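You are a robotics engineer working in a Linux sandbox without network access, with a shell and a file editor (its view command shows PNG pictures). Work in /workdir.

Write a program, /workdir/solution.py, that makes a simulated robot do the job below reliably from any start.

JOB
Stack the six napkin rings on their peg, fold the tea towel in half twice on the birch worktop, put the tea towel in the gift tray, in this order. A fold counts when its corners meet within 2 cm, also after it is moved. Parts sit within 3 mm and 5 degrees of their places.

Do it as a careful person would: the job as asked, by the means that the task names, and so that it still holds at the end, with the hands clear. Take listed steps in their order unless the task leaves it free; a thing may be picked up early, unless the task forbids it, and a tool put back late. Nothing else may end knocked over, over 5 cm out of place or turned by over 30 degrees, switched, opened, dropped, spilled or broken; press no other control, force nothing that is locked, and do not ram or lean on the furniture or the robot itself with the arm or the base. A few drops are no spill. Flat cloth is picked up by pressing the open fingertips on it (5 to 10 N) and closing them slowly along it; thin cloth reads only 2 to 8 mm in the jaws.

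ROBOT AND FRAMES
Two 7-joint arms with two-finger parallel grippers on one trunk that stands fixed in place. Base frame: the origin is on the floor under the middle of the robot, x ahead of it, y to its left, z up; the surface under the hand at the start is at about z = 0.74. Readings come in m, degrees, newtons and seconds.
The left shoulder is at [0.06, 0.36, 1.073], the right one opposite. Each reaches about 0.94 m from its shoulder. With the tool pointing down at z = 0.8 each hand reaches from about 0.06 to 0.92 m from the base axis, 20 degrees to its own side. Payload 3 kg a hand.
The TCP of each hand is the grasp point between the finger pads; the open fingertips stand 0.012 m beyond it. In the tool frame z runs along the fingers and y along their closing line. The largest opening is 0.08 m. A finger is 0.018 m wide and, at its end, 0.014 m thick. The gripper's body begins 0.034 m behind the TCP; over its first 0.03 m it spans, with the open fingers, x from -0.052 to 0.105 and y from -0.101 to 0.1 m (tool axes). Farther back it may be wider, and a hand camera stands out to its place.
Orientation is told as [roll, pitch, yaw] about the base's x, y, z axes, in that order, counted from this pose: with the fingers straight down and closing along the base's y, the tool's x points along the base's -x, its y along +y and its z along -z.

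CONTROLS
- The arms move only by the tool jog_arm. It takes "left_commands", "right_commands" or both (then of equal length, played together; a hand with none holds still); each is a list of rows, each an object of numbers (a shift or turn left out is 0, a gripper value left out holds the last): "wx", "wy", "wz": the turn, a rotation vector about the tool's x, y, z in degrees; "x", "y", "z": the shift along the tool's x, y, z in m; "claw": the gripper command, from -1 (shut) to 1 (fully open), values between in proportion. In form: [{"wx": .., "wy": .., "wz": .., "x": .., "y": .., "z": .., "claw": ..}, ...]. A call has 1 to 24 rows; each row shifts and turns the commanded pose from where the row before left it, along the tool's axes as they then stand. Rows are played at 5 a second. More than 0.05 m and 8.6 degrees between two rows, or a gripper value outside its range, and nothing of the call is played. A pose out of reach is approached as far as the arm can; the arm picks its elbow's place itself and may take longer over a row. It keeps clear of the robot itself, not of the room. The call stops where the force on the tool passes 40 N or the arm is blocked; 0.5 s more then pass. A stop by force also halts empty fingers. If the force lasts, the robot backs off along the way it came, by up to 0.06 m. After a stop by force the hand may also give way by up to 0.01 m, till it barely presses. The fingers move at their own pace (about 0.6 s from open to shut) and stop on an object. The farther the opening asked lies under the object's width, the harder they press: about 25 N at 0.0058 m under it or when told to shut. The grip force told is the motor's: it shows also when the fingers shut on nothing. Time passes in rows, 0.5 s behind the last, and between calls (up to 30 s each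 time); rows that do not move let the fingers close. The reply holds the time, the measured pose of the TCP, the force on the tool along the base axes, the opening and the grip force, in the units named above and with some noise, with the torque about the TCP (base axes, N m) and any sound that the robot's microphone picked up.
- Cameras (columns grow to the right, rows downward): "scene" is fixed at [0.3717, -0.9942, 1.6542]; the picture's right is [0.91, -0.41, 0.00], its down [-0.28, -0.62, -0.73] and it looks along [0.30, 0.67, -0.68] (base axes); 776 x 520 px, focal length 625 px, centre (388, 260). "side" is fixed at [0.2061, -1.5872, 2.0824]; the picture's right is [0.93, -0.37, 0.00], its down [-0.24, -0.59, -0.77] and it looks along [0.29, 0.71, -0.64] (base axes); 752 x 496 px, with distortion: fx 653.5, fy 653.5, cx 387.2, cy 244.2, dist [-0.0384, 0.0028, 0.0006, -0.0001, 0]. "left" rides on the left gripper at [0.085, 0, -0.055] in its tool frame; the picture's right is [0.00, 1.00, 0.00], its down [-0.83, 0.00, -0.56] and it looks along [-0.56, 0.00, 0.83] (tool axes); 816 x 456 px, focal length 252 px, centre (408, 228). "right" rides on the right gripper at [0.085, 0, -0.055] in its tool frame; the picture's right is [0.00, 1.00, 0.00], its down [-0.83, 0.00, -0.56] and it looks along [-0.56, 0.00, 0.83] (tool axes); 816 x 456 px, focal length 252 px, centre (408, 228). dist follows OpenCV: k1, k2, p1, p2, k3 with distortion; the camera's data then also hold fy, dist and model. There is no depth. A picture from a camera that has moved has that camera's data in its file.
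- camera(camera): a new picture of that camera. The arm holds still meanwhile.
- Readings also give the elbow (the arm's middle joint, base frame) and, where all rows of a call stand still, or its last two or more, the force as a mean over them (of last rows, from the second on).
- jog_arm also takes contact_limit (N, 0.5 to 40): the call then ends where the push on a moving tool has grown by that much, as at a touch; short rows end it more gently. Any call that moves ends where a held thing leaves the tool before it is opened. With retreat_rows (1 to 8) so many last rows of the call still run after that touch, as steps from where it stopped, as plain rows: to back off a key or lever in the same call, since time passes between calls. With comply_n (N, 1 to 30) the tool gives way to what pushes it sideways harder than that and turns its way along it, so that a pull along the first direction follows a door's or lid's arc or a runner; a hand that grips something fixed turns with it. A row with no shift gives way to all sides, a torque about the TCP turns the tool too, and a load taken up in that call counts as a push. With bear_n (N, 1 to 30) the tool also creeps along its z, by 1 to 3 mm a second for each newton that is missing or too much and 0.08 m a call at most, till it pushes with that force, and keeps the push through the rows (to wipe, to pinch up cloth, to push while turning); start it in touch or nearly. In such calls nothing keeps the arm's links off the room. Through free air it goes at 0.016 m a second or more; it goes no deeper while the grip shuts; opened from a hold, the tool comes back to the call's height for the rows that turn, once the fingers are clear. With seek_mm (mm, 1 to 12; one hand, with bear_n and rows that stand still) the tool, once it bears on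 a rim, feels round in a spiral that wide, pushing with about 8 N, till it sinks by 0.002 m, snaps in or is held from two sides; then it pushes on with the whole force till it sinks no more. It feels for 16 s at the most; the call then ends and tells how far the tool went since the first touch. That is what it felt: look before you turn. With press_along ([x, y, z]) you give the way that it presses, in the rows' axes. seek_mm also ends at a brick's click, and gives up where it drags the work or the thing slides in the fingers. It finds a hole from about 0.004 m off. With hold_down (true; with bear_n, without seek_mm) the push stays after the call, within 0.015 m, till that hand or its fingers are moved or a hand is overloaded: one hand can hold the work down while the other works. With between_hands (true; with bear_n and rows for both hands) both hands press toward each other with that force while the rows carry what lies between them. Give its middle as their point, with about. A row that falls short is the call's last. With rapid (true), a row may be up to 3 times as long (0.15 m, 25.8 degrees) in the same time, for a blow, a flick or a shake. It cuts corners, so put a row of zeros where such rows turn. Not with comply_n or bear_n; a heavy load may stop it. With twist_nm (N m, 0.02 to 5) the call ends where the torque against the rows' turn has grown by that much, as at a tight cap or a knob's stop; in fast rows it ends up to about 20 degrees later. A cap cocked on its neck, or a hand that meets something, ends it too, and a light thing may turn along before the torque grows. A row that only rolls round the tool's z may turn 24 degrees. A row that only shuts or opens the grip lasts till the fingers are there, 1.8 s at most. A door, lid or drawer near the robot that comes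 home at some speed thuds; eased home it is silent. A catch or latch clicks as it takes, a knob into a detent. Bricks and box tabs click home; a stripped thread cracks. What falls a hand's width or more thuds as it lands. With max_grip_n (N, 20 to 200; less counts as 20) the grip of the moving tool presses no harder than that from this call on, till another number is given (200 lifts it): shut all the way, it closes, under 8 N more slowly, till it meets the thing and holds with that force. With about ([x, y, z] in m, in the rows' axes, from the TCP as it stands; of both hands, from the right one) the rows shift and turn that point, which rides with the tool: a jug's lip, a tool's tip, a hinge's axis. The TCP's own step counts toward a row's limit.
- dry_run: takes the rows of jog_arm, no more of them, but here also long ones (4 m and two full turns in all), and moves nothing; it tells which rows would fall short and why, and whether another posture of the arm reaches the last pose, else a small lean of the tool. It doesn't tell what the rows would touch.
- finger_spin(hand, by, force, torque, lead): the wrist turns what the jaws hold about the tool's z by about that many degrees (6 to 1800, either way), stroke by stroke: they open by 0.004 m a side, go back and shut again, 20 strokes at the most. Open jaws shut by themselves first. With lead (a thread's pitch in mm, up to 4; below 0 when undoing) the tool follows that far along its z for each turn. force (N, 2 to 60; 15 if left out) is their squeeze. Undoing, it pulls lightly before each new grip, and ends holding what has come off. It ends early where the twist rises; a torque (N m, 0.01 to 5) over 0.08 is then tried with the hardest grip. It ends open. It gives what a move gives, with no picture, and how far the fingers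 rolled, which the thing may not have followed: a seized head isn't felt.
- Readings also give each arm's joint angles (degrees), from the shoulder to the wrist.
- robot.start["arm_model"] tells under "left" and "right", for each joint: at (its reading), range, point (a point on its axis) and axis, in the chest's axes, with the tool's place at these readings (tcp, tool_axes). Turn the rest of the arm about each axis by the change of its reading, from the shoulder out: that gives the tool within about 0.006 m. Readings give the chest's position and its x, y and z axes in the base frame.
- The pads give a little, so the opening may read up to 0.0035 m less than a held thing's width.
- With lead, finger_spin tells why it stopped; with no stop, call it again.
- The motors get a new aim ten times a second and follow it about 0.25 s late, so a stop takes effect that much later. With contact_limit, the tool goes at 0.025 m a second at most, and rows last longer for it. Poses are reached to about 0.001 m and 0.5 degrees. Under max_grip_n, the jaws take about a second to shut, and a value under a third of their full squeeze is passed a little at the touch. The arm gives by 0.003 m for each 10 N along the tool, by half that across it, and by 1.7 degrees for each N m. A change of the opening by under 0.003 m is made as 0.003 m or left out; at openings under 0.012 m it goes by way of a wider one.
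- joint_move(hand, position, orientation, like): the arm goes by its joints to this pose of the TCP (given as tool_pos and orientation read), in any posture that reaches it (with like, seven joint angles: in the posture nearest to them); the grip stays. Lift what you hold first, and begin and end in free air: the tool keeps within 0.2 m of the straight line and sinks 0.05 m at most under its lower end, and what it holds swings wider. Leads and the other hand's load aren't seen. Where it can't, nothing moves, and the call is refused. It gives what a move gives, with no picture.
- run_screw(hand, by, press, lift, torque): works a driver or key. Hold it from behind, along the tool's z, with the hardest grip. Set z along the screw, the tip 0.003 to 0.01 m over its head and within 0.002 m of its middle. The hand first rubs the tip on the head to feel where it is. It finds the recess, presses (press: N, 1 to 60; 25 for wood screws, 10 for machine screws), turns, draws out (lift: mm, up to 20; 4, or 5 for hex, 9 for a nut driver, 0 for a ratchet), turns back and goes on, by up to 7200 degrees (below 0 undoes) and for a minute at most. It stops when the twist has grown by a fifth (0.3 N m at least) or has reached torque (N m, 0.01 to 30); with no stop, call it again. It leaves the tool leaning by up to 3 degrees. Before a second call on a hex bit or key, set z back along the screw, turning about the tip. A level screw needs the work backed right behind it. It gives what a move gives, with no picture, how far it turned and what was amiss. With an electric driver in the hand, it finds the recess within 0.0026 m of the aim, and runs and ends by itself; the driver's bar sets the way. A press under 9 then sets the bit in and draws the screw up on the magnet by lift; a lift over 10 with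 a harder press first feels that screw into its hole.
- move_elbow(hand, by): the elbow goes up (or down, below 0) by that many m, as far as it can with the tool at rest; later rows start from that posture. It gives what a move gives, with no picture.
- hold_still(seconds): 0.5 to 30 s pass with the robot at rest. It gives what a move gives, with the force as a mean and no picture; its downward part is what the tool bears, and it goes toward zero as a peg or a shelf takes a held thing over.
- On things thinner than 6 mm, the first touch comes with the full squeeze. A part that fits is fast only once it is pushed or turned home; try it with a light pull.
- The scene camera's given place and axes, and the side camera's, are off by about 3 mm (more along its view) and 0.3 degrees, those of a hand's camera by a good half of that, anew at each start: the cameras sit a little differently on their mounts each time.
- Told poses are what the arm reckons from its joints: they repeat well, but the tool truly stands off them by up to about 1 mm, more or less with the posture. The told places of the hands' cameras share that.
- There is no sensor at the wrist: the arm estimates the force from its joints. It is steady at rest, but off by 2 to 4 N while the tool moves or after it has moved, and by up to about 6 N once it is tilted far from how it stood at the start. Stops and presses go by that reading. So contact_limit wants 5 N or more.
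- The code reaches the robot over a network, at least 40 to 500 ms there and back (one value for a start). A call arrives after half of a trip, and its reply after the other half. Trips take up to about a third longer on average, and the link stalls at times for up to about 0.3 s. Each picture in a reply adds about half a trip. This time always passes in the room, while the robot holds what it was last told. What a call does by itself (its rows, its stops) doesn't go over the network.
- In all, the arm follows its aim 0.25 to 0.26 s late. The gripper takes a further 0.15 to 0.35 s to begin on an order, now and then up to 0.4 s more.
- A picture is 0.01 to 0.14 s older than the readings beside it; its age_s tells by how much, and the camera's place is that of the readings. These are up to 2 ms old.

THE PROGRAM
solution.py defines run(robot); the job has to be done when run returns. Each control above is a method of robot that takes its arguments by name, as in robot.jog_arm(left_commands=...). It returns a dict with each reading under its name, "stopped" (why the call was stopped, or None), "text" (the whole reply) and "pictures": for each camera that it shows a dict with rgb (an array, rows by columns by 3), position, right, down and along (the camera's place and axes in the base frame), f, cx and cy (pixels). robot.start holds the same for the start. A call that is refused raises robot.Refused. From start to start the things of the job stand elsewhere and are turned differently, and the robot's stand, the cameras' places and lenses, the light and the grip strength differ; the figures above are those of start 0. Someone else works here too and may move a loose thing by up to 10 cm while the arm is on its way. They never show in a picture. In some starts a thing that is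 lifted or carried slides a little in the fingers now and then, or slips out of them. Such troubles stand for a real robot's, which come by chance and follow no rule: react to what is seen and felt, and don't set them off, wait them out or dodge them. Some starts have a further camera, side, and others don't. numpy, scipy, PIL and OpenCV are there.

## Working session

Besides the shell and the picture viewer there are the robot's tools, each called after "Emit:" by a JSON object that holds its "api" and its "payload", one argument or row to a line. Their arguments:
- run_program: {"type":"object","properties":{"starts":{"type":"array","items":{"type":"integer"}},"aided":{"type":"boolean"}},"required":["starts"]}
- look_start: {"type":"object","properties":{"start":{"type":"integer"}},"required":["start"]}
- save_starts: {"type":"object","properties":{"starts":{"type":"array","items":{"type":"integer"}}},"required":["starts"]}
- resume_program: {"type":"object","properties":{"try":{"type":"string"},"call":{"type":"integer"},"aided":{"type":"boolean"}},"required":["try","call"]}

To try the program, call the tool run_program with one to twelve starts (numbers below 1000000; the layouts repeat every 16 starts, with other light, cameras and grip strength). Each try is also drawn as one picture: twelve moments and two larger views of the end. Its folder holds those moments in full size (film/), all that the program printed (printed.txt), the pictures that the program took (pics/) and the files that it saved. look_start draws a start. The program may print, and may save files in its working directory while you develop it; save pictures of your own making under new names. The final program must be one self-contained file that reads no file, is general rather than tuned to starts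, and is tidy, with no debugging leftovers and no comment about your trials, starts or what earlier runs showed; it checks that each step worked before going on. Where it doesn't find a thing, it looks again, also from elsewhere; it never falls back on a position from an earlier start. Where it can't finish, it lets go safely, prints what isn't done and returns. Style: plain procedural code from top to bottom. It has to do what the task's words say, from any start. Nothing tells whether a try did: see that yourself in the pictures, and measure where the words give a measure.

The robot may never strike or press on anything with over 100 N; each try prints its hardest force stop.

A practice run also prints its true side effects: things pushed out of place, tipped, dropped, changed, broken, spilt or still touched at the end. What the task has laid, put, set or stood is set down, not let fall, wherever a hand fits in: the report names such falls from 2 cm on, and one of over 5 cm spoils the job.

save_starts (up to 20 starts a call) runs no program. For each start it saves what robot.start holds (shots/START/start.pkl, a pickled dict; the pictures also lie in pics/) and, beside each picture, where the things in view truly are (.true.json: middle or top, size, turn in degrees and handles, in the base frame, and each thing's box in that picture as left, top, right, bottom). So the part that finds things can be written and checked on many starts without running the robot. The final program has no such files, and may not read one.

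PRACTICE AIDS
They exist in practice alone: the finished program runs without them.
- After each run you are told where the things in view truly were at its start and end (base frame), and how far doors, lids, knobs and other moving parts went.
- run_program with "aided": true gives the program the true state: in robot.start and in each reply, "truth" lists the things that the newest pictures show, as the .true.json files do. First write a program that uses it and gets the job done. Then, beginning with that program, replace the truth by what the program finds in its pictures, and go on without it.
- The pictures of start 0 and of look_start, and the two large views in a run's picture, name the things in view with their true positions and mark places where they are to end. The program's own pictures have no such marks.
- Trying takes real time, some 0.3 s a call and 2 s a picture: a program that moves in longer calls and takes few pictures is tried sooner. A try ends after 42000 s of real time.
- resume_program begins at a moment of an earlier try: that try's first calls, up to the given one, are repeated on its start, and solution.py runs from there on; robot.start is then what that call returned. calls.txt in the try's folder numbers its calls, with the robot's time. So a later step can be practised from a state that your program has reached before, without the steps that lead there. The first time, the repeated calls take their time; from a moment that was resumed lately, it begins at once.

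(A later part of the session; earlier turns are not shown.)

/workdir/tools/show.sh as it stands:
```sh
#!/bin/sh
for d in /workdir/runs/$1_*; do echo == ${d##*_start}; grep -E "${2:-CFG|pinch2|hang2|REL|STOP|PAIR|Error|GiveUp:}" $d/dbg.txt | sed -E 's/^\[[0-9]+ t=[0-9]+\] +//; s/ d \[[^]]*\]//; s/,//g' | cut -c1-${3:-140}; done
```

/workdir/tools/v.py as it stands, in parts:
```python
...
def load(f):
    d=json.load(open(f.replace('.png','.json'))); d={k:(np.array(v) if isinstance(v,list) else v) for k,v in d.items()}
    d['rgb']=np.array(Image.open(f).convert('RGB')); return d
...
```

```bash
cd /workdir && cat exp/x5.py | cut -c1-200; tools/show.sh 021 "CFG|REL|max|fold2|F2" 130 | head -40; for r in 015 016 017 018 019 020; do echo "#### $r"; f=$(ls -d runs/${r}_* | head -1); cut -c1-170 $f/dbg.txt | tail -5; done
```

```text
def upto_half(cell):
    known(cell); set_left_posture(cell, ELBOW_UP)
    towel = see_towel(cell, np.array([0.64, 0.08]), TOWEL_SIZE, range(-45, 46, 3))
    if pull_off_board(cell, towel):
        towel = see_towel(cell, towel['centre'] - [0, 0.07], TOWEL_SIZE, range(-45, 46, 3))
    towel = see_towel(cell, square_towel(cell, towel), TOWEL_SIZE, range(-45, 46, 3))
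    return see_towel(cell, first_fold(cell, towel), HALF_SIZE, range(-45, 46, 3))
def corners_now(cell):
    snap(cell); C = np.array(truth('tea towel')[0]['own_corners'])[:, :2]; return C
def close_rows(w, step): return [{'claw': claw_for(g)} for g in np.arange(w - step, 0.011, -step)] + [{'claw': -1.0}, {}]
def test_pinch(cell, cfg, undo):
    w, f, step, mode, hl, hr = cfg
    C = corners_now(cell); far = C[:, 0] > C[:, 0].mean()
    across = unit(C[far].mean(0) - C[~far].mean(0)); angle = np.degrees(np.arctan2(*across[::-1])); Q = turn2(angle)
    L = C.mean(0) + Q @ [0, -hl]; R = C.mean(0) + Q @ [0, -0.228 + hr]
    places = {'left': pose(with_height(L, TOP), angle - 90), 'right': pose(with_height(R, TOP), angle + 90)}
    if hand_pose(cell, 'left')[2] > .9: hover(cell, places, w)
    else: travel(cell, {h: [at_height(p, .79)] for h, p in places.items()}, width=w)
    say('TEST', cfg)
    if mode == 'both':
        press(cell, places, f); stage(cell, 'press'); say('   z', [round(hand_pose(cell, h)[2], 4) for h in HANDS], [cell['now'][h + '_force'][2] for h in HANDS])
        play(cell, {h: close_rows(w, step) for h in HANDS}, bear_n=f)
    else:
        press(cell, {'right': places['right']}, f); stage(cell, 'press')
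        play(cell, {'right': close_rows(w, step)}, bear_n=f); stage(cell, 'first')
        wl = mode
        set_opening(cell, ['left'], wl)
        press(cell, {'left': places['left']}, f)
        play(cell, {'left': close_rows(wl, step)}, bear_n=f)
    stage(cell, 'pinch'); snap(cell, 'left')
    if undo:
        play(cell, {h: [{'claw': claw_for(g)} for g in list(np.arange(0.012, w, 0.008)) + [min(w + .006, .08)]] for h in HANDS}, bear_n=7)
        rise(cell, HANDS, .79)
    return (L + R) / 2, np.linalg.norm(L - R) / 2, angle
CFG = [(.045, 7, .006, 'both', .025, .027), (.045, 10, .006, 'both', .025, .027), (.045, 12, .006, 'both', .025, .027),
       (.08, 7, .006, 'both', .025, .027), (.08, 10, .006, 'both', .025, .027), (.08, 12, .006, 'both', .025, .027),
       (.045, 9, .006, .04, .025, .015), (.08, 9, .006, .06, .025, .015), (.08, 9, .012, 'both', .025, .027),
       (.08, 9, .004, 'both', .025, .027), (.045, 9, .006, 'both', .006, .012), (.08, 9, .006, 'both', .006, .012)]
def exp(cell):
    k = (START - 202) // 16 * 2 + (START % 16 == 14)
    towel = upto_half(cell)
    for j in (0, 5): test_pinch(cell, CFG[(k + j) % 12], True)
    mid, half, angle = test_pinch(cell, CFG[[3, 4, 5, 7, 11, 9][k % 6]], False)
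    A = -60; end = np.array([0.60, -0.11]); Y = (-90., 90.)
    def st(back, z, lean=0): return (*(end - back * turn2(A)[:, 0]), z, A, lean)
    carry(cell, [(*mid, TOP + .014, angle), (*mid, .92, angle)], half, Y, .015); stage(cell, 'hang')
    last = (*mid, .92, angle, 0)
    LAYS = [[st(.21, .92), st(.17, .885), st(0, .772)], [st(.27, .92), st(.15, .88), st(.04, .80), st(0, .765)],
            [st(.21, .92), st(.17, .885, 25), st(0, .772, 25)], [st(.21, .92), st(.19, .89), st(.08, .79), st(0, .76)]]
    for j in range(3):
        n = (k + j) % 4; way = LAYS[n]
        carry(cell, [last, st(.1, .92)] + way if j else [last] + way, half, Y, .014); stage(cell, 'lay%d' % n); snap(cell, 'left'); last = way[-1]
go(exp)
== 202
== 206
== 218
== 222
== 234
== 238
== 250
== 254
== 266
== 270
== 282
== 286
#### 015
#### 016
[105 t=144] in hand ([-1.7, -0.3, 10.2], array([ 0.75,  0.02, -0.67]), '[0.569 0.305 0.909] tilt 1 q0.00 err [0.9, -0.3, -1.0] true tilt 9')
[105 t=144]    low peg [0.5702 0.3075 0.7527] tilt 0.6 err [0.5, 2.2, 4.2] true tilt 0 q0.81
[110 t=151] peg True [0.5688 0.3059 0.7535] tilt 1.2 err [-1.5, 0.3, 5.0] true tilt 0 q0.81
[110 t=151] count 6
[110 t=151] end, real time 576.2562713623047
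#### 017
[11 t=146] end, real time 69.66852355003357
#### 018
[4 t=6] jm [0.5297, 0.3007, 1.0002] [0.1, 0.1, 0.1] [0.1061, 0.389, 1.395] [48.3, -9.6, -40.7, 138.1, -8.3, 49.6, 13.5] None
[5 t=9] [-0.0311, 0.4781, 1.3639] [33.1, -37.7, -36.6, 157.8, -23.1, 64.3, 16.1]
[8 t=12] [0.2138, 0.2971, 1.354] [43.2, 18.7, -46.4, 111.7, 16.1, 56.7, -10.9]
[10 t=14] [0.1121, 0.3769, 1.3949] [57.1, -8.9, -39.7, 125.3, -6.4, 61.8, 20.8]
[11 t=14] end, real time 27.913411617279053
#### 019
    say(cell['edges'], cell['board'].tolist(), cell['tray'])
                       ^^^^^^^^^^^^^^^^^^^^
AttributeError: 'NoneType' object has no attribute 'tolist'

[7 t=8] end, real time 13.044586658477783
#### 020
[63 t=118] see [168.0, 230.0] q0.68 yaw -60.0 [[385, -7], [474, -168], [675, -54], [581, 95]] sides [184, 176, 221, 231, 293, 284]
[63 t=118]     true [[605, 72, 741], [580, 93, 743], [566, 94, 741], [569, 85, 741]] top 0.767 d [33, 9, 38, 14, 45, 14]
[68 t=132] pinch [5.4] [[0.556, -0.083, 28.671]] elbow [0.1, 0.3231, 1.3949]
[74 t=148] end [[625, -326, 745], [620, -306, 747], [612, -294, 746], [608, -302, 745]] top 0.785 d [21, 9, 29, 14, 35, 13]
[74 t=148] end, real time 761.775609254837cut: runs/015_start1/dbg.txt: No such file or directory
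```

```bash
cd /workdir && for f in e3 e4 e5 e6 e7 e8 e9 e10 e11 e12 e13; do echo "### $f"; cut -c1-170 exp/$f.py | head -32; done | head -210
```

```text
### e3
def run(robot):
    note(robot.start)
    C=order(towel()); print(C)
    m=C.mean(0)[:2]; u=(C[2]+C[3]-C[0]-C[1])[:2]; yaw=np.degrees(np.arctan2(u[1],u[0]))-90
    g=m+rz(yaw)@[0,-0.17]
    go(robot,'right',[g[0],g[1],0.9],ori(0,0,yaw+90)); go(robot,'right',[g[0],g[1],0.76]); 
    jog(robot,'right',[{}]*4,bear_n=5); show('bear','right')
    z=pose('right')[0][2]
    tgt=np.array([0.57,0.10]); g1=tgt+[0,-0.17]
    go(robot,'right',[g[0],g[1]-0.03,z],step=0.008,bear_n=5); show('drag','right'); tw(robot,'drag')
    go(robot,'right',[g1[0],g1[1],z],ori(0,0,90),step=0.008,ang=1,bear_n=5); show('drag','right'); tw(robot,'drag')
    go(robot,'right',[g1[0],g1[1],0.9]); C=order(tw(robot,'up'))
    u=(C[2]+C[3]-C[0]-C[1])[:2]; yaw=np.degrees(np.arctan2(u[1],u[0]))-90; Q=rz(yaw)
    w=0.04
    gl=C[2][:2]+Q@[-0.012,-0.025]; gr=C[1][:2]+Q@[-0.012,0.025]
    Rl=ori(0,0,yaw+90);Rr=ori(0,0,yaw+90)
    go(robot,'left',[*gl,0.95],Rl,claw=cl(w)); go(robot,'right',[*gr,0.9],Rr,claw=cl(w))
    go2(robot,[*gl,0.76],Rl,[*gr,0.76],Rr)
    both(robot,[{}]*5,bear_n=7); show('bear','left'); show('bear','right'); snap(robot,'right')
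    both(robot,[dict(claw=float(c)) for c in np.linspace(cl(w),-1,11)[1:]]+[{}]*2,bear_n=7); show('p','left'); show('p','right')
    snap(robot,'right'); C=order(tw(robot,'pinched'))
    tl=C[3][:2]+Q@[0.01,-0.025]; tr=C[0][:2]+Q@[0.01,0.025]
    def arc(a,b,t): 
        return [*(a+(b-a)*(1-np.cos(t))/2), 0.757+0.008*t/np.pi+0.12*np.sin(t)]
    T=np.linspace(0,np.pi,33)[1:]
    path2(robot,[(arc(gl,tl,t),None) for t in T[:16]],[(arc(gr,tr,t),None) for t in T[:16]]); show('mid','left'); show('mid','right'); tw(robot,'mid'); snap(robot,'right'
    path2(robot,[(arc(gl,tl,t),None) for t in T[16:]],[(arc(gr,tr,t),None) for t in T[16:]]); tw(robot,'end'); snap(robot,'right')
    both(robot,[dict(claw=float(c)) for c in np.linspace(-1,cl(0.04),6)[1:]]+[{}]*2); snap(robot,'right')
    go2(robot,[*tl,0.95],None,[*tr,0.95],None); tw(robot,'released'); snap(robot,'right')
### e4
def run(robot):
    note(robot.start)
    C=order(towel()); m,yaw,Q=frame(C)
    g=m+Q@[0,-0.20]
    go(robot,'right',[g[0],g[1],0.9],ori(0,0,yaw+90)); go(robot,'right',[g[0],g[1],0.76]); 
    jog(robot,'right',[{}]*4,bear_n=5); show('bear','right')
    z=pose('right')[0][2]
    g=g+Q@[0,-0.09]
    go(robot,'right',[g[0],g[1],z],step=0.01,bear_n=5); show('drag','right')
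    go(robot,'right',[g[0],g[1],0.9]); C=order(tw(robot,'up')); m,yaw,Q=frame(C)
    gl=m+Q@[-0.14,0.16]; gr=m+Q@[-0.14,-0.16]
    go(robot,'left',[*gl,0.95],ori(0,0,yaw)); go(robot,'right',[*gr,0.95],ori(0,0,yaw))
    go2(robot,[*gl,0.76],None,[*gr,0.76],None)
    both(robot,[{}]*5,bear_n=5); show('bear','left'); show('bear','right')
    m=np.array([0.54,m[1]])
    go2(robot,[*(m+[-0.14,0.16]),z],ori(),[*(m+[-0.14,-0.16]),z],ori(),step=0.01,bear_n=5); show('d','left'); show('d','right')
    go2(robot,[*(m+[0,0.2]),0.95],None,[*(m+[0,-0.2]),0.95],None)
    tw(robot,'ready');snap(robot,'left');snap(robot,'right')
### e5
def run(robot):
    note(robot.start)
    C=order(tw(robot,'s')); m,yaw,Q=frame(C)
    w=0.04
    gl=C[2][:2]+Q@[-0.028,-0.025]; gr=C[1][:2]+Q@[-0.014,0.025]
    Rl=ori(0,0,yaw+90);Rr=ori(0,0,yaw+90)
    go(robot,'left',[*gl,0.95],Rl,claw=cl(w)); go(robot,'right',[*gr,0.9],Rr,claw=cl(w))
    go2(robot,[*gl,0.757],Rl,[*gr,0.757],Rr)
    both(robot,[{}]*6,bear_n=7); show('bear','left'); show('bear','right'); snap(robot,'left'); snap(robot,'right')
    both(robot,[dict(claw=float(c)) for c in np.linspace(cl(w),-1,11)[1:]]+[{}]*2,bear_n=7); show('p','left'); show('p','right')
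    snap(robot,'left'); snap(robot,'right'); C=order(tw(robot,'pinched'))
    tl=C[3][:2]+Q@[0.015,-0.025]; tr=C[0][:2]+Q@[0.015,0.025]
    def arc(a,b,t): 
        return [*(a+(b-a)*(1-np.cos(t))/2), 0.757+0.008*t/np.pi+0.12*np.sin(t)]
    T=np.linspace(0,np.pi,33)[1:]
    path2(robot,[(arc(gl,tl,t),None) for t in T[:16]],[(arc(gr,tr,t),None) for t in T[:16]]); show('mid','left'); show('mid','right'); tw(robot,'mid')
    path2(robot,[(arc(gl,tl,t),None) for t in T[16:]],[(arc(gr,tr,t),None) for t in T[16:]]); tw(robot,'end'); snap(robot,'left'); snap(robot,'right')
    both(robot,[dict(claw=float(c)) for c in np.linspace(-1,cl(0.04),6)[1:]]+[{}]*2); snap(robot,'left'); snap(robot,'right')
    go2(robot,[*tl,0.9],None,[*tr,0.9],None); tw(robot,'released'); snap(robot,'left'); snap(robot,'right')
### e6
def line(P,step):
    out=[]
    for a,b in zip(P[:-1],P[1:]):
        a=np.array(a,float);b=np.array(b,float);n=max(1,int(np.ceil(np.linalg.norm(b-a)/step)))
        out+=[a+(b-a)*(k+1)/n for k in range(n)]
    return out
def run(robot):
    note(robot.start)
    C=order(tw(robot,'s')); m,yaw,Q=frame(C)
    w=0.04
    gl=(C[2]+C[3])[:2]/2+Q@[0,-0.03]; gr=(C[0]+C[1])[:2]/2+Q@[0,0.03]
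    Rl=ori(0,0,yaw+90);Rr=ori(0,0,yaw+90)
    go(robot,'left',[*gl,0.95],Rl,claw=cl(w)); go(robot,'right',[*gr,0.9],Rr,claw=cl(w))
    go2(robot,[*gl,0.757],Rl,[*gr,0.757],Rr)
    both(robot,[{}]*6,bear_n=7); show('bear','left'); show('bear','right')
    both(robot,[dict(claw=float(c)) for c in np.linspace(cl(w),-1,11)[1:]]+[{}]*2,bear_n=7); show('p','left'); show('p','right')
    snap(robot,'right'); tw(robot,'pinched')
    def mv(P,step):
        p=line(P,step)
        path2(robot,[([*(gl+Q@[a,0]),z],None) for a,z in p],[([*(gr+Q@[a,0]),z],None) for a,z in p])
    mv([(0,0.754),(0,0.93),(0.13,0.93)],0.015); tw(robot,'hang'); snap(robot,'right')
    mv([(0.13,0.93),(0.08,0.90),(-0.12,0.765)],0.01); tw(robot,'laid'); snap(robot,'right')
    both(robot,[dict(claw=float(c)) for c in np.linspace(-1,cl(0.02),4)[1:]]+[{}]*2); snap(robot,'right')
    mv([(-0.12,0.765),(-0.15,0.765),(-0.15,0.9)],0.02)
    tw(robot,'released'); snap(robot,'left'); snap(robot,'right')
### e7
def run(robot):
    note(robot.start)
    C=tw(robot,'s')
    g=C.mean(0)[:2]+[-0.082,0]
    go(robot,'left',[0.45,0.42,1.05],ori(0,0,0))
    pinch(robot,'right',g,ori(0,0,0),w=0.05); snap(robot,'right'); tw(robot,'pinched')
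    def mv(P,step):
        p=line(P,step)
        path2(robot,None,[([*(g+[0,a]),z],None) for a,z in p])
    go(robot,'left',[0.25,0.36,1.0],ori(-40,-20,0))
    mv([(0,0.754),(0,0.99),(0.13,0.99)],0.015); show('hang','right'); tw(robot,'hang'); snap(robot,'right'); snap(robot,'left')
    mv([(0.13,0.99),(0.08,0.96),(-0.18,0.77)],0.01); tw(robot,'laid'); snap(robot,'right')
    jog(robot,'right',[dict(claw=float(c)) for c in np.linspace(-1,cl(0.02),4)[1:]]+[{}]*2)
    mv([(-0.18,0.77),(-0.21,0.77),(-0.21,0.9),(-0.1,0.9)],0.02)
    tw(robot,'released'); snap(robot,'right')
### e8
def run(robot):
    note(robot.start)
    C=order(tw(robot,'s')); m,yaw,Q=frame(C)
    half=0.168-0.025; a=yaw-90
    l,r=pair(np.array([*m,0.9]),half,a)
    go(robot,'right',[0.42,-0.15,0.92],ori(0,0,0)); go(robot,'left',l,ori(0,0,yaw))
    pinch2(robot,m,half,a,90,90); snap(robot,'left'); snap(robot,'right'); tw(robot,'pinched')
    x,y=m
    carry(robot,[(x,y,0.754,a),(x,y,0.99,a),(x,0.21,0.99,-90)],half,90,90,step=0.02); tw(robot,'hang')
    carry(robot,[(x,0.21,0.99,-90),(x,0.16,0.965,-90),(x,-0.09,0.767,-90)],half,90,90); show('l','left');show('l','right')
    both(robot,[dict(claw=cl(0.02)),{}])
    carry(robot,[(x,-0.09,0.767,-90),(x,-0.12,0.767,-90),(x,-0.1,0.9,-90)],half,90,90,step=0.02)
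    C=tw(robot,'released'); snap(robot,'left'); snap(robot,'right')
    go(robot,'right',[x,-0.2,0.92],ori(0,0,90)); go(robot,'left',[x,0.2,0.92],ori(0,0,-90))
    tw(robot,'r'); snap(robot,'left'); snap(robot,'right')
### e9
def run(robot):
    note(robot.start)
    C=tw(robot,'s'); c=C.mean(0)
    m=np.array([c[0],c[1]-0.113]); half=0.088; a=0
    pinch2(robot,m,half,a,-90,90,w=0.045); snap(robot,'left'); snap(robot,'right'); tw(robot,'pinched')
    x,y=m
    carry(robot,[(x,y,0.754,a),(x,y,0.935,a)],half,-90,90,step=0.02); tw(robot,'hang')
    carry(robot,[(x,y,0.935,a),(0.50,0.12,0.935,80)],half,-90,90,step=0.015); tw(robot,'hang'); show('l','left');show('l','right'); print(S['r']['text'])
    carry(robot,[(0.50,0.12,0.935,80),(0.507,0.08,0.905,80),(0.535,-0.11,0.77,80)],half,-90,90); show('l','left');show('l','right')
    tw(robot,'laid')
    both(robot,[dict(claw=cl(0.02)),{}])
    carry(robot,[(0.535,-0.11,0.77,80),(0.54,-0.14,0.77,80),(0.54,-0.1,0.9,80)],half,-90,90,step=0.02)
    C=tw(robot,'released')
    go(robot,'left',[0.4,0.25,0.95],ori(0,0,0)); go(robot,'right',[0.58,-0.06,0.92],ori(0,0,0))
    tw(robot,'r'); snap(robot,'left'); snap(robot,'right')
### e10
def run(robot):
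    note(robot.start)
    C=tw(robot,'s'); c=C.mean(0)
    half=0.088; a=0
    for dx,w,f in ((0,0.07,7),(-0.095,0.045,15),(0.095,0.06,12)):
        m=np.array([c[0]+dx,c[1]-0.113]); print('TEST',dx,w,f)
        pinch2(robot,m,half,a,-90,90,w=w,f=f); snap(robot,'left'); snap(robot,'right'); tw(robot,'pinched')
        both(robot,[dict(claw=float(cl(c))) for c in np.arange(0.012,w,0.008)]+[dict(claw=cl(w))],bear_n=f)
        l,r=pair(np.array([*m,0.8]),half,a); go2(robot,l,None,r,None); tw(robot,'undone')
### e11
def run(robot):
    note(robot.start)
    C=tw(robot,'s'); c=C.mean(0)
    m=np.array([c[0],c[1]-0.113]); half=0.09; a=0
    pinch2(robot,m,half,a,-90,90,w=0.08); tw(robot,'pinched')
    x,y=m
    A=-60; d=rz(A)@[1,0]; e=np.array([0.56,-0.06])
    def at(s,z): return (*(e-s*d),z,A)
    carry(robot,[(x,y,0.754,a),(x,y,0.92,a)],half,-90,90,step=0.015); tw(robot,'hang')
    carry(robot,[(x,y,0.92,a),at(0.21,0.92)],half,-90,90,step=0.012); tw(robot,'hang'); show('l','left');show('l','right')
    carry(robot,[at(0.21,0.92),at(0.17,0.885),at(0,0.772)],half,-90,90); show('l','left');show('l','right')
    tw(robot,'laid'); snap(robot,'left'); snap(robot,'right')
    both(robot,[dict(claw=cl(0.03)),{}])
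    carry(robot,[at(0,0.772),at(-0.04,0.772),at(-0.04,0.9)],half,-90,90,step=0.015)
    C=tw(robot,'released')
    go(robot,'left',[0.55,0.25,0.95],ori(0,0,-90)); go(robot,'right',[0.6,-0.04,0.92],ori(0,0,0))
    tw(robot,'r'); snap(robot,'left'); snap(robot,'right')
### e12
def run(robot):
    note(robot.start)
    tw(robot,'s')
    go(robot,'left',[0.4,0.3,1.0],ori(0,0,-45))
    A=-60; d=rz(A)@[1,0]; g=np.array([0.572,-0.091])-0.026*d; w=0.06; h='right'
    go(robot,h,[*g,0.85],ori(0,0,A+90),claw=cl(w)); go(robot,h,[*g,0.762]); snap(robot,h)
    jog(robot,h,[{}]*6,bear_n=7); show('bear',h)
    jog(robot,h,[dict(claw=float(cl(c))) for c in np.arange(w-0.006,0.015,-0.006)]+[dict(claw=-1),{}],bear_n=7); show('p',h); snap(robot,h); tw(robot,'pinched')
    B=-96; dt=rz(B)@[1,0]; T=np.array([0.5,-0.344])
    def mv(P,step):
        p=line([[q[0],q[1],q[2],q[3]/300] for q in P],step)
        path2(robot,None,[(q[:3],ori(0,0,q[3]*300+90)) for q in p])
    P=[(*g,0.756,A),(*g,0.83,A),(*(T-0.12*dt),0.83,B),(*(T-0.03*dt),0.83,B),(*(T+0.075*dt),0.775,B)]
    mv(P[:2],0.01); tw(robot,'lift'); snap(robot,h)
    mv(P[1:3],0.01); tw(robot,'wall'); snap(robot,h)
    mv(P[2:],0.01); tw(robot,'in'); snap(robot,h)
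    jog(robot,h,[dict(claw=cl(0.03)),{}]); 
    go(robot,h,[*(T+0.085*dt),0.785],step=0.005); go(robot,h,[*(T+0.085*dt),0.86],step=0.02); go(robot,h,[*(T+[0.06,0]),0.92]); tw(robot,'done'); snap(robot,h)
### e13
def run(robot):
    note(robot.start)
    go(robot,'left',[0.42,0.33,1.0],ori()); snap(robot,'left')
    p,R=pose('left')
    for x,y in ((.29,.27),(.29,.39),(.32,.36)):
      for pitch in (-15,0,10,20):
        out=[]
        for z in (.94,.85,.77):
            q=np.array([x,y,z])+np.tan(np.radians(pitch))*(z-.77)*np.array([1,0,0])
            r=robot.dry_run(left_commands=rows_to(p,R,q,ori(0,pitch,0),n=1))
            out.append(r['text'][:150])
        print(x,y,pitch,out)
    print({k:v for k,v in r.items()})
    for q,pitch in (([.35,.36,.94],0),([.31,.38,.90],0),([.29,.39,.82],0),([.29,.27,.82],0),([.45,.3,.95],0)):
        r=go(robot,'left',q,ori(0,pitch,0)); show('at','left'); print(r['left_elbow'],r['left_joint angles'])
        snap(robot,'left')
```

```bash
cd /workdir && for r in 004 005 006 007 008 009 010 011 012 013; do echo "#### $r"; f=$(ls -d runs/${r}_* | head -1); cut -c1-175 $f/printed.txt | tail -5; done
```

```text
#### 004
mid 38.6 [0.6478, 0.2906, 0.8813] [-0.3, -0.1, 79.9] F [0.6, 1.4, 0.7] w 0.0 25.8 None
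mid 38.6 [0.5744, -0.1, 0.8778] [0.1, 0.0, 79.8] F [2.1, 0.6, -0.8] w 0.0 26.1 None
TOWEL mid [[0.814, 0.286, 0.741], [0.485, 0.345, 0.741], [0.405, -0.109, 0.741], [0.74, -0.139, 0.741]] top 0.759 open 1.0 d [334, 336, 431, 461, 569, 547] {}
TOWEL end [[0.814, 0.286, 0.741], [0.485, 0.345, 0.741], [0.405, -0.109, 0.741], [0.74, -0.139, 0.741]] top 0.759 open 1.0 d [334, 336, 431, 461, 569, 547] {}
TOWEL released [[0.814, 0.286, 0.741], [0.485, 0.345, 0.741], [0.405, -0.109, 0.741], [0.74, -0.139, 0.741]] top 0.759 open 1.0 d [334, 336, 431, 461, 569, 547] {}
#### 005
bear 21.8 [0.521, 0.2427, 0.7544] [-0.1, 0.1, 3.4] F [0.3, 1.0, 1.9] w 0.0799 0.2 None
bear 21.8 [0.539, -0.0776, 0.7537] [0.0, 0.2, 3.5] F [-0.5, -0.8, 5.6] w 0.0799 0.1 None
d 25.3 [0.401, 0.2502, 0.7538] [0.1, -0.4, 0.1] F [2.4, 0.5, 3.7] w 0.0799 0.1 None
d 25.3 [0.4009, -0.0683, 0.7541] [0.0, -0.3, -0.2] F [0.9, 0.2, 4.1] w 0.0799 0.1 None
TOWEL ready [[0.71, 0.322, 0.741], [0.373, 0.318, 0.741], [0.376, -0.141, 0.741], [0.713, -0.139, 0.741]] top 0.743 open 1.0 d [337, 337, 461, 459, 571, 570] {}
#### 006
mid 53.3 [0.5442, 0.2948, 0.8777] [0.2, 0.0, 90.3] F [1.4, 0.3, -0.6] w 0.0024 33.4 None
mid 53.3 [0.5542, -0.1167, 0.8772] [0.2, 0.0, 90.3] F [0.2, 0.4, -0.2] w 0.0024 32.8 None
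TOWEL mid [[0.554, 0.317, 0.854], [0.392, 0.318, 0.741], [0.397, -0.143, 0.741], [0.555, -0.137, 0.866]] top 0.878 open 0.57 d [198, 202, 454, 461, 499, 499] {}
TOWEL end [[0.421, 0.314, 0.744], [0.393, 0.318, 0.741], [0.397, -0.143, 0.741], [0.411, -0.138, 0.753]] top 0.767 open 0.46 d [28, 19, 452, 461, 458, 457] {}
TOWEL released [[0.415, 0.314, 0.747], [0.392, 0.318, 0.741], [0.397, -0.143, 0.741], [0.425, -0.137, 0.745]] top 0.769 open 0.46 d [24, 29, 451, 461, 457, 456] {}
#### 007
p 46.9 [0.5446, -0.1101, 0.7535] [-0.1, -0.1, 90.1] F [-0.6, 2.0, 6.9] w 0.0019 33.1 None
TOWEL pinched [[0.692, 0.323, 0.741], [0.392, 0.318, 0.741], [0.396, -0.143, 0.741], [0.695, -0.139, 0.741]] top 0.76 open 0.92 d [300, 299, 462, 461, 552, 548] {}
TOWEL hang [[0.668, 0.324, 0.764], [0.662, 0.319, 0.76], [0.659, -0.139, 0.763], [0.67, -0.134, 0.757]] top 0.929 open 0.07 d [9, 13, 458, 458, 463, 453] {}
TOWEL laid [[0.572, 0.322, 0.743], [0.569, 0.317, 0.741], [0.569, -0.144, 0.741], [0.58, -0.138, 0.743]] top 0.767 open 0.49 d [6, 13, 460, 461, 466, 455] {}
TOWEL released [[0.572, 0.322, 0.743], [0.569, 0.317, 0.741], [0.568, -0.144, 0.741], [0.58, -0.138, 0.743]] top 0.755 open 0.53 d [6, 14, 460, 461, 466, 455] {}
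#### 008
TOWEL pinched [[0.573, 0.3, 0.743], [0.569, 0.3, 0.741], [0.567, -0.121, 0.741], [0.579, -0.115, 0.743]] top 0.779 open 0.47 d [4, 14, 415, 421, 421, 415] {}
hang 105.0 [0.4896, 0.2187, 0.9843] [0.0, -0.1, 0.1] F [0.7, -0.1, -0.1] w 0.0038 6.1 None
TOWEL hang [[0.572, 0.19, 0.77], [0.552, 0.191, 0.752], [0.529, 0.201, 0.748], [0.538, 0.191, 0.755]] top 0.988 open 0.06 d [27, 15, 37, 25, 50, 14] {}
TOWEL laid [[0.592, 0.106, 0.742], [0.571, 0.12, 0.742], [0.535, 0.117, 0.745], [0.526, 0.069, 0.741]] top 0.78 open 0.26 d [25, 49, 76, 36, 58, 68] {}
TOWEL released [[0.592, 0.106, 0.741], [0.571, 0.12, 0.742], [0.535, 0.117, 0.745], [0.526, 0.069, 0.741]] top 0.767 open 0.28 d [25, 49, 76, 36, 58, 68] {}
#### 009
TOWEL hang [[0.716, 0.212, 0.76], [0.38, 0.211, 0.757], [0.377, 0.208, 0.76], [0.709, 0.189, 0.764]] top 0.987 open 0.06 d [336, 333, 24, 5, 339, 330] {}
l 65.9 [0.6864, -0.09, 0.7666] [0.1, -0.1, 0.1] F [-0.5, 1.8, 1.8] w 0.0024 32.4 None
l 65.9 [0.3994, -0.0904, 0.7678] [0.1, 0.2, -0.1] F [2.9, 0.5, 0.7] w 0.0022 30.8 None
TOWEL released [[0.713, 0.122, 0.743], [0.376, 0.122, 0.741], [0.373, 0.114, 0.741], [0.71, 0.114, 0.741]] top 0.755 open 0.51 d [337, 337, 9, 9, 340, 334] {}
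TOWEL r [[0.713, 0.122, 0.743], [0.376, 0.122, 0.741], [0.373, 0.114, 0.741], [0.71, 0.114, 0.741]] top 0.755 open 0.51 d [337, 337, 9, 9, 340, 334] {}
#### 010
l 108.4 [0.4464, -0.0793, 0.779] [0.1, -0.1, -10.1] F [4.6, 0.5, 0.4] w 0.0024 32.4 None
l 108.4 [0.6209, -0.124, 0.7696] [0.0, -0.4, 170.5] F [-2.0, 2.9, 0.2] w 0.0022 33.1 None
TOWEL laid [[0.433, 0.056, 0.743], [0.445, 0.048, 0.741], [0.539, -0.065, 0.741], [0.67, 0.032, 0.741]] top 0.78 open 0.26 d [15, 163, 238, 147, 161, 226] {}
TOWEL released [[0.433, 0.053, 0.743], [0.446, 0.046, 0.741], [0.539, -0.066, 0.741], [0.67, 0.031, 0.741]] top 0.777 open 0.29 d [15, 163, 238, 146, 159, 225] {}
TOWEL r [[0.433, 0.054, 0.743], [0.446, 0.046, 0.741], [0.539, -0.066, 0.741], [0.67, 0.031, 0.741]] top 0.778 open 0.29 d [15, 163, 238, 146, 160, 225] {}
#### 011
pre 124.0 [0.6381, -0.083, 0.7569] [0.1, 0.0, 90.0] F [0.4, -0.2, 0.4] w 0.0605 0.1 None
p 137.0 [0.6396, 0.0913, 0.7547] [0.2, 0.0, -90.0] F [-0.6, -1.2, 12.1] w 0.0043 7.9 None
p 137.0 [0.6407, -0.0813, 0.7547] [-0.7, -0.3, 90.2] F [2.2, 0.8, 12.7] w 0.0035 7.0 None
TOWEL pinched [[0.668, 0.12, 0.742], [0.398, 0.118, 0.742], [0.387, 0.109, 0.741], [0.675, 0.111, 0.741]] top 0.768 open 0.44 d [270, 288, 11, 14, 281, 277] {}
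TOWEL undone [[0.696, 0.12, 0.742], [0.398, 0.118, 0.742], [0.387, 0.109, 0.741], [0.697, 0.109, 0.741]] top 0.766 open 0.48 d [298, 310, 11, 14, 309, 299] {}
#### 012
l 110.3 [0.6357, -0.0146, 0.7714] [-0.1, -0.1, -150.1] F [-1.3, -0.4, 0.6] w 0.0038 32.9 None
l 110.3 [0.4809, -0.1042, 0.773] [-0.1, 0.1, 30.1] F [1.7, 0.8, -0.1] w 0.0035 32.8 None
TOWEL laid [[0.595, 0.098, 0.741], [0.601, 0.109, 0.743], [0.589, 0.11, 0.742], [0.579, 0.104, 0.741]] top 0.79 open 0.23 d [13, 12, 17, 12, 13, 23] {}
TOWEL released [[0.595, 0.099, 0.741], [0.602, 0.111, 0.742], [0.589, 0.111, 0.742], [0.578, 0.105, 0.741]] top 0.761 open 0.28 d [14, 13, 18, 13, 13, 25] {}
TOWEL r [[0.595, 0.099, 0.741], [0.602, 0.111, 0.742], [0.589, 0.111, 0.742], [0.578, 0.105, 0.741]] top 0.761 open 0.28 d [14, 13, 18, 13, 13, 25] {}
#### 013
TOWEL pinched [[0.606, 0.081, 0.741], [0.616, 0.087, 0.744], [0.6, 0.093, 0.742], [0.589, 0.087, 0.742]] top 0.774 open 0.25 d [12, 13, 18, 17, 13, 27] {}
TOWEL lift [[0.622, 0.052, 0.741], [0.632, 0.055, 0.745], [0.617, 0.061, 0.743], [0.606, 0.056, 0.742]] top 0.843 open 0.2 d [11, 12, 17, 16, 10, 26] {}
TOWEL wall [[0.637, -0.171, 0.741], [0.647, -0.175, 0.745], [0.638, -0.161, 0.743], [0.626, -0.16, 0.742]] top 0.847 open 0.19 d [11, 12, 16, 17, 10, 26] {}
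TOWEL in [[0.62, -0.317, 0.745], [0.626, -0.321, 0.749], [0.616, -0.307, 0.748], [0.606, -0.31, 0.747]] top 0.792 open 0.23 d [8, 10, 16, 17, 11, 23] {}
TOWEL done [[0.62, -0.317, 0.745], [0.626, -0.32, 0.749], [0.617, -0.307, 0.748], [0.606, -0.31, 0.747]] top 0.775 open 0.25 d [8, 11, 16, 16, 11, 22] {}
```

```bash
cd /workdir && python3 -c "
import pickle
L=pickle.load(open('tools/layouts.pkl','rb'))
for k,v in L.items(): print(k,{a:(b if a!='rings' else len(b)) for a,b in v.items()})
" | cut -c1-200; grep -n "def flat" -A8 exp/k2.py | cut -c1-200; grep -E "^\[[0-9]+ t=[0-9]+\] end" runs/027*/dbg.txt runs/025*/dbg.txt | cut -c6-80
```

```text
0 {'wall': 0.58, 'near': 0.358, 'peg': [0.67, 0.355, 0.818], 'rings': 6, 'board': {'name': 'ring board', 'centre': [0.553, 0.355, 0.744], 'size': [0.16, 0.32, 0.009], 'yaw': -90.0, 'tilt': 0, 'foot_to
1 {'wall': 0.53, 'near': 0.258, 'peg': [0.57, 0.305, 0.818], 'rings': 6, 'board': {'name': 'ring board', 'centre': [0.453, 0.305, 0.744], 'size': [0.16, 0.32, 0.009], 'yaw': -90.0, 'tilt': 0, 'foot_to
2 {'wall': 0.53, 'near': 0.258, 'peg': [0.57, 0.303, 0.819], 'rings': 6, 'board': {'name': 'ring board', 'centre': [0.453, 0.305, 0.744], 'size': [0.16, 0.32, 0.009], 'yaw': -90.0, 'tilt': 0, 'foot_to
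3 {'wall': 0.58, 'near': 0.358, 'peg': [0.636, 0.339, 0.82], 'rings': 6, 'board': {'name': 'ring board', 'centre': [0.553, 0.355, 0.744], 'size': [0.16, 0.32, 0.009], 'yaw': -90.0, 'tilt': 0, 'foot_to
4 {'wall': 0.63, 'near': 0.30799999999999994, 'peg': [0.619, 0.398, 0.819], 'rings': 6, 'board': {'name': 'ring board', 'centre': [0.503, 0.405, 0.744], 'size': [0.16, 0.32, 0.009], 'yaw': -90.0, 'til
5 {'wall': 0.58, 'near': 0.258, 'peg': [0.57, 0.355, 0.818], 'rings': 6, 'board': {'name': 'ring board', 'centre': [0.453, 0.355, 0.744], 'size': [0.16, 0.32, 0.009], 'yaw': -90.0, 'tilt': 0, 'foot_to
6 {'wall': 0.6799999999999999, 'near': 0.258, 'peg': [0.57, 0.455, 0.818], 'rings': 6, 'board': {'name': 'ring board', 'centre': [0.453, 0.455, 0.744], 'size': [0.16, 0.32, 0.009], 'yaw': -90.0, 'tilt
7 {'wall': 0.53, 'near': 0.30799999999999994, 'peg': [0.614, 0.282, 0.82], 'rings': 6, 'board': {'name': 'ring board', 'centre': [0.503, 0.305, 0.744], 'size': [0.16, 0.32, 0.009], 'yaw': -90.0, 'tilt
8 {'wall': 0.6799999999999999, 'near': 0.258, 'peg': [0.554, 0.444, 0.819], 'rings': 6, 'board': {'name': 'ring board', 'centre': [0.453, 0.455, 0.744], 'size': [0.16, 0.32, 0.009], 'yaw': -90.0, 'til
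9 {'wall': 0.58, 'near': 0.358, 'peg': [0.67, 0.355, 0.818], 'rings': 6, 'board': {'name': 'ring board', 'centre': [0.553, 0.355, 0.744], 'size': [0.16, 0.32, 0.009], 'yaw': -90.0, 'tilt': 0, 'foot_to
10 {'wall': 0.6799999999999999, 'near': 0.258, 'peg': [0.57, 0.455, 0.818], 'rings': 6, 'board': {'name': 'ring board', 'centre': [0.453, 0.455, 0.744], 'size': [0.16, 0.32, 0.009], 'yaw': -90.0, 'til
11 {'wall': 0.53, 'near': 0.358, 'peg': [0.664, 0.285, 0.82], 'rings': 6, 'board': {'name': 'ring board', 'centre': [0.553, 0.305, 0.744], 'size': [0.16, 0.32, 0.009], 'yaw': -90.0, 'tilt': 0, 'foot_t
12 {'wall': 0.6799999999999999, 'near': 0.30799999999999994, 'peg': [0.647, 0.46, 0.819], 'rings': 6, 'board': {'name': 'ring board', 'centre': [0.503, 0.455, 0.744], 'size': [0.16, 0.32, 0.009], 'yaw
13 {'wall': 0.58, 'near': 0.358, 'peg': [0.67, 0.355, 0.818], 'rings': 6, 'board': {'name': 'ring board', 'centre': [0.553, 0.355, 0.744], 'size': [0.16, 0.32, 0.009], 'yaw': -90.0, 'tilt': 0, 'foot_t
14 {'wall': 0.53, 'near': 0.358, 'peg': [0.67, 0.305, 0.818], 'rings': 6, 'board': {'name': 'ring board', 'centre': [0.553, 0.305, 0.744], 'size': [0.16, 0.32, 0.009], 'yaw': -90.0, 'tilt': 0, 'foot_t
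15 {'wall': 0.53, 'near': 0.30799999999999994, 'peg': [0.615, 0.294, 0.819], 'rings': 6, 'board': {'name': 'ring board', 'centre': [0.503, 0.305, 0.744], 'size': [0.16, 0.32, 0.009], 'yaw': -90.0, 'ti
027_start816/dbg.txt:[246 t=462] end, real time 1879.7931911945343
027_start817/dbg.txt:[246 t=409] end, real time 1722.4440088272095
027_start818/dbg.txt:[227 t=458] end, real time 1964.9506108760834
027_start819/dbg.txt:[226 t=376] end, real time 1679.0577778816223
027_start820/dbg.txt:[277 t=471] end, real time 2143.699640274048
027_start821/dbg.txt:[229 t=417] end, real time 1794.5143094062805
027_start822/dbg.txt:[238 t=461] end, real time 1997.7564206123352
027_start823/dbg.txt:[273 t=485] end, real time 2160.139354467392
027_start825/dbg.txt:[124 t=188] end, real time 492.2489938735962
027_start827/dbg.txt:[237 t=455] end, real time 1955.1786184310913
027_start829/dbg.txt:[237 t=434] end, real time 1829.6401197910309
027_start831/dbg.txt:[238 t=394] end, real time 1800.8475053310394
025_start586/dbg.txt:[85 t=166] end, real time 1179.3669743537903
025_start590/dbg.txt:[84 t=155] end, real time 1176.2139108181
025_start602/dbg.txt:[64 t=119] end, real time 847.3350794315338
025_start606/dbg.txt:[87 t=197] end, real time 1436.4961051940918
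025_start618/dbg.txt:[84 t=169] end, real time 1172.352189540863
025_start622/dbg.txt:[46 t=95] end, real time 530.1251859664917
025_start634/dbg.txt:[85 t=162] end, real time 1106.5238931179047
025_start638/dbg.txt:[84 t=154] end, real time 1103.859742641449
025_start650/dbg.txt:[64 t=120] end, real time 897.1222960948944
025_start654/dbg.txt:[86 t=164] end, real time 1330.8448221683502
025_start666/dbg.txt:[83 t=148] end, real time 1157.3697619438171
025_start670/dbg.txt:[46 t=79] end, real time 471.9967555999756
```

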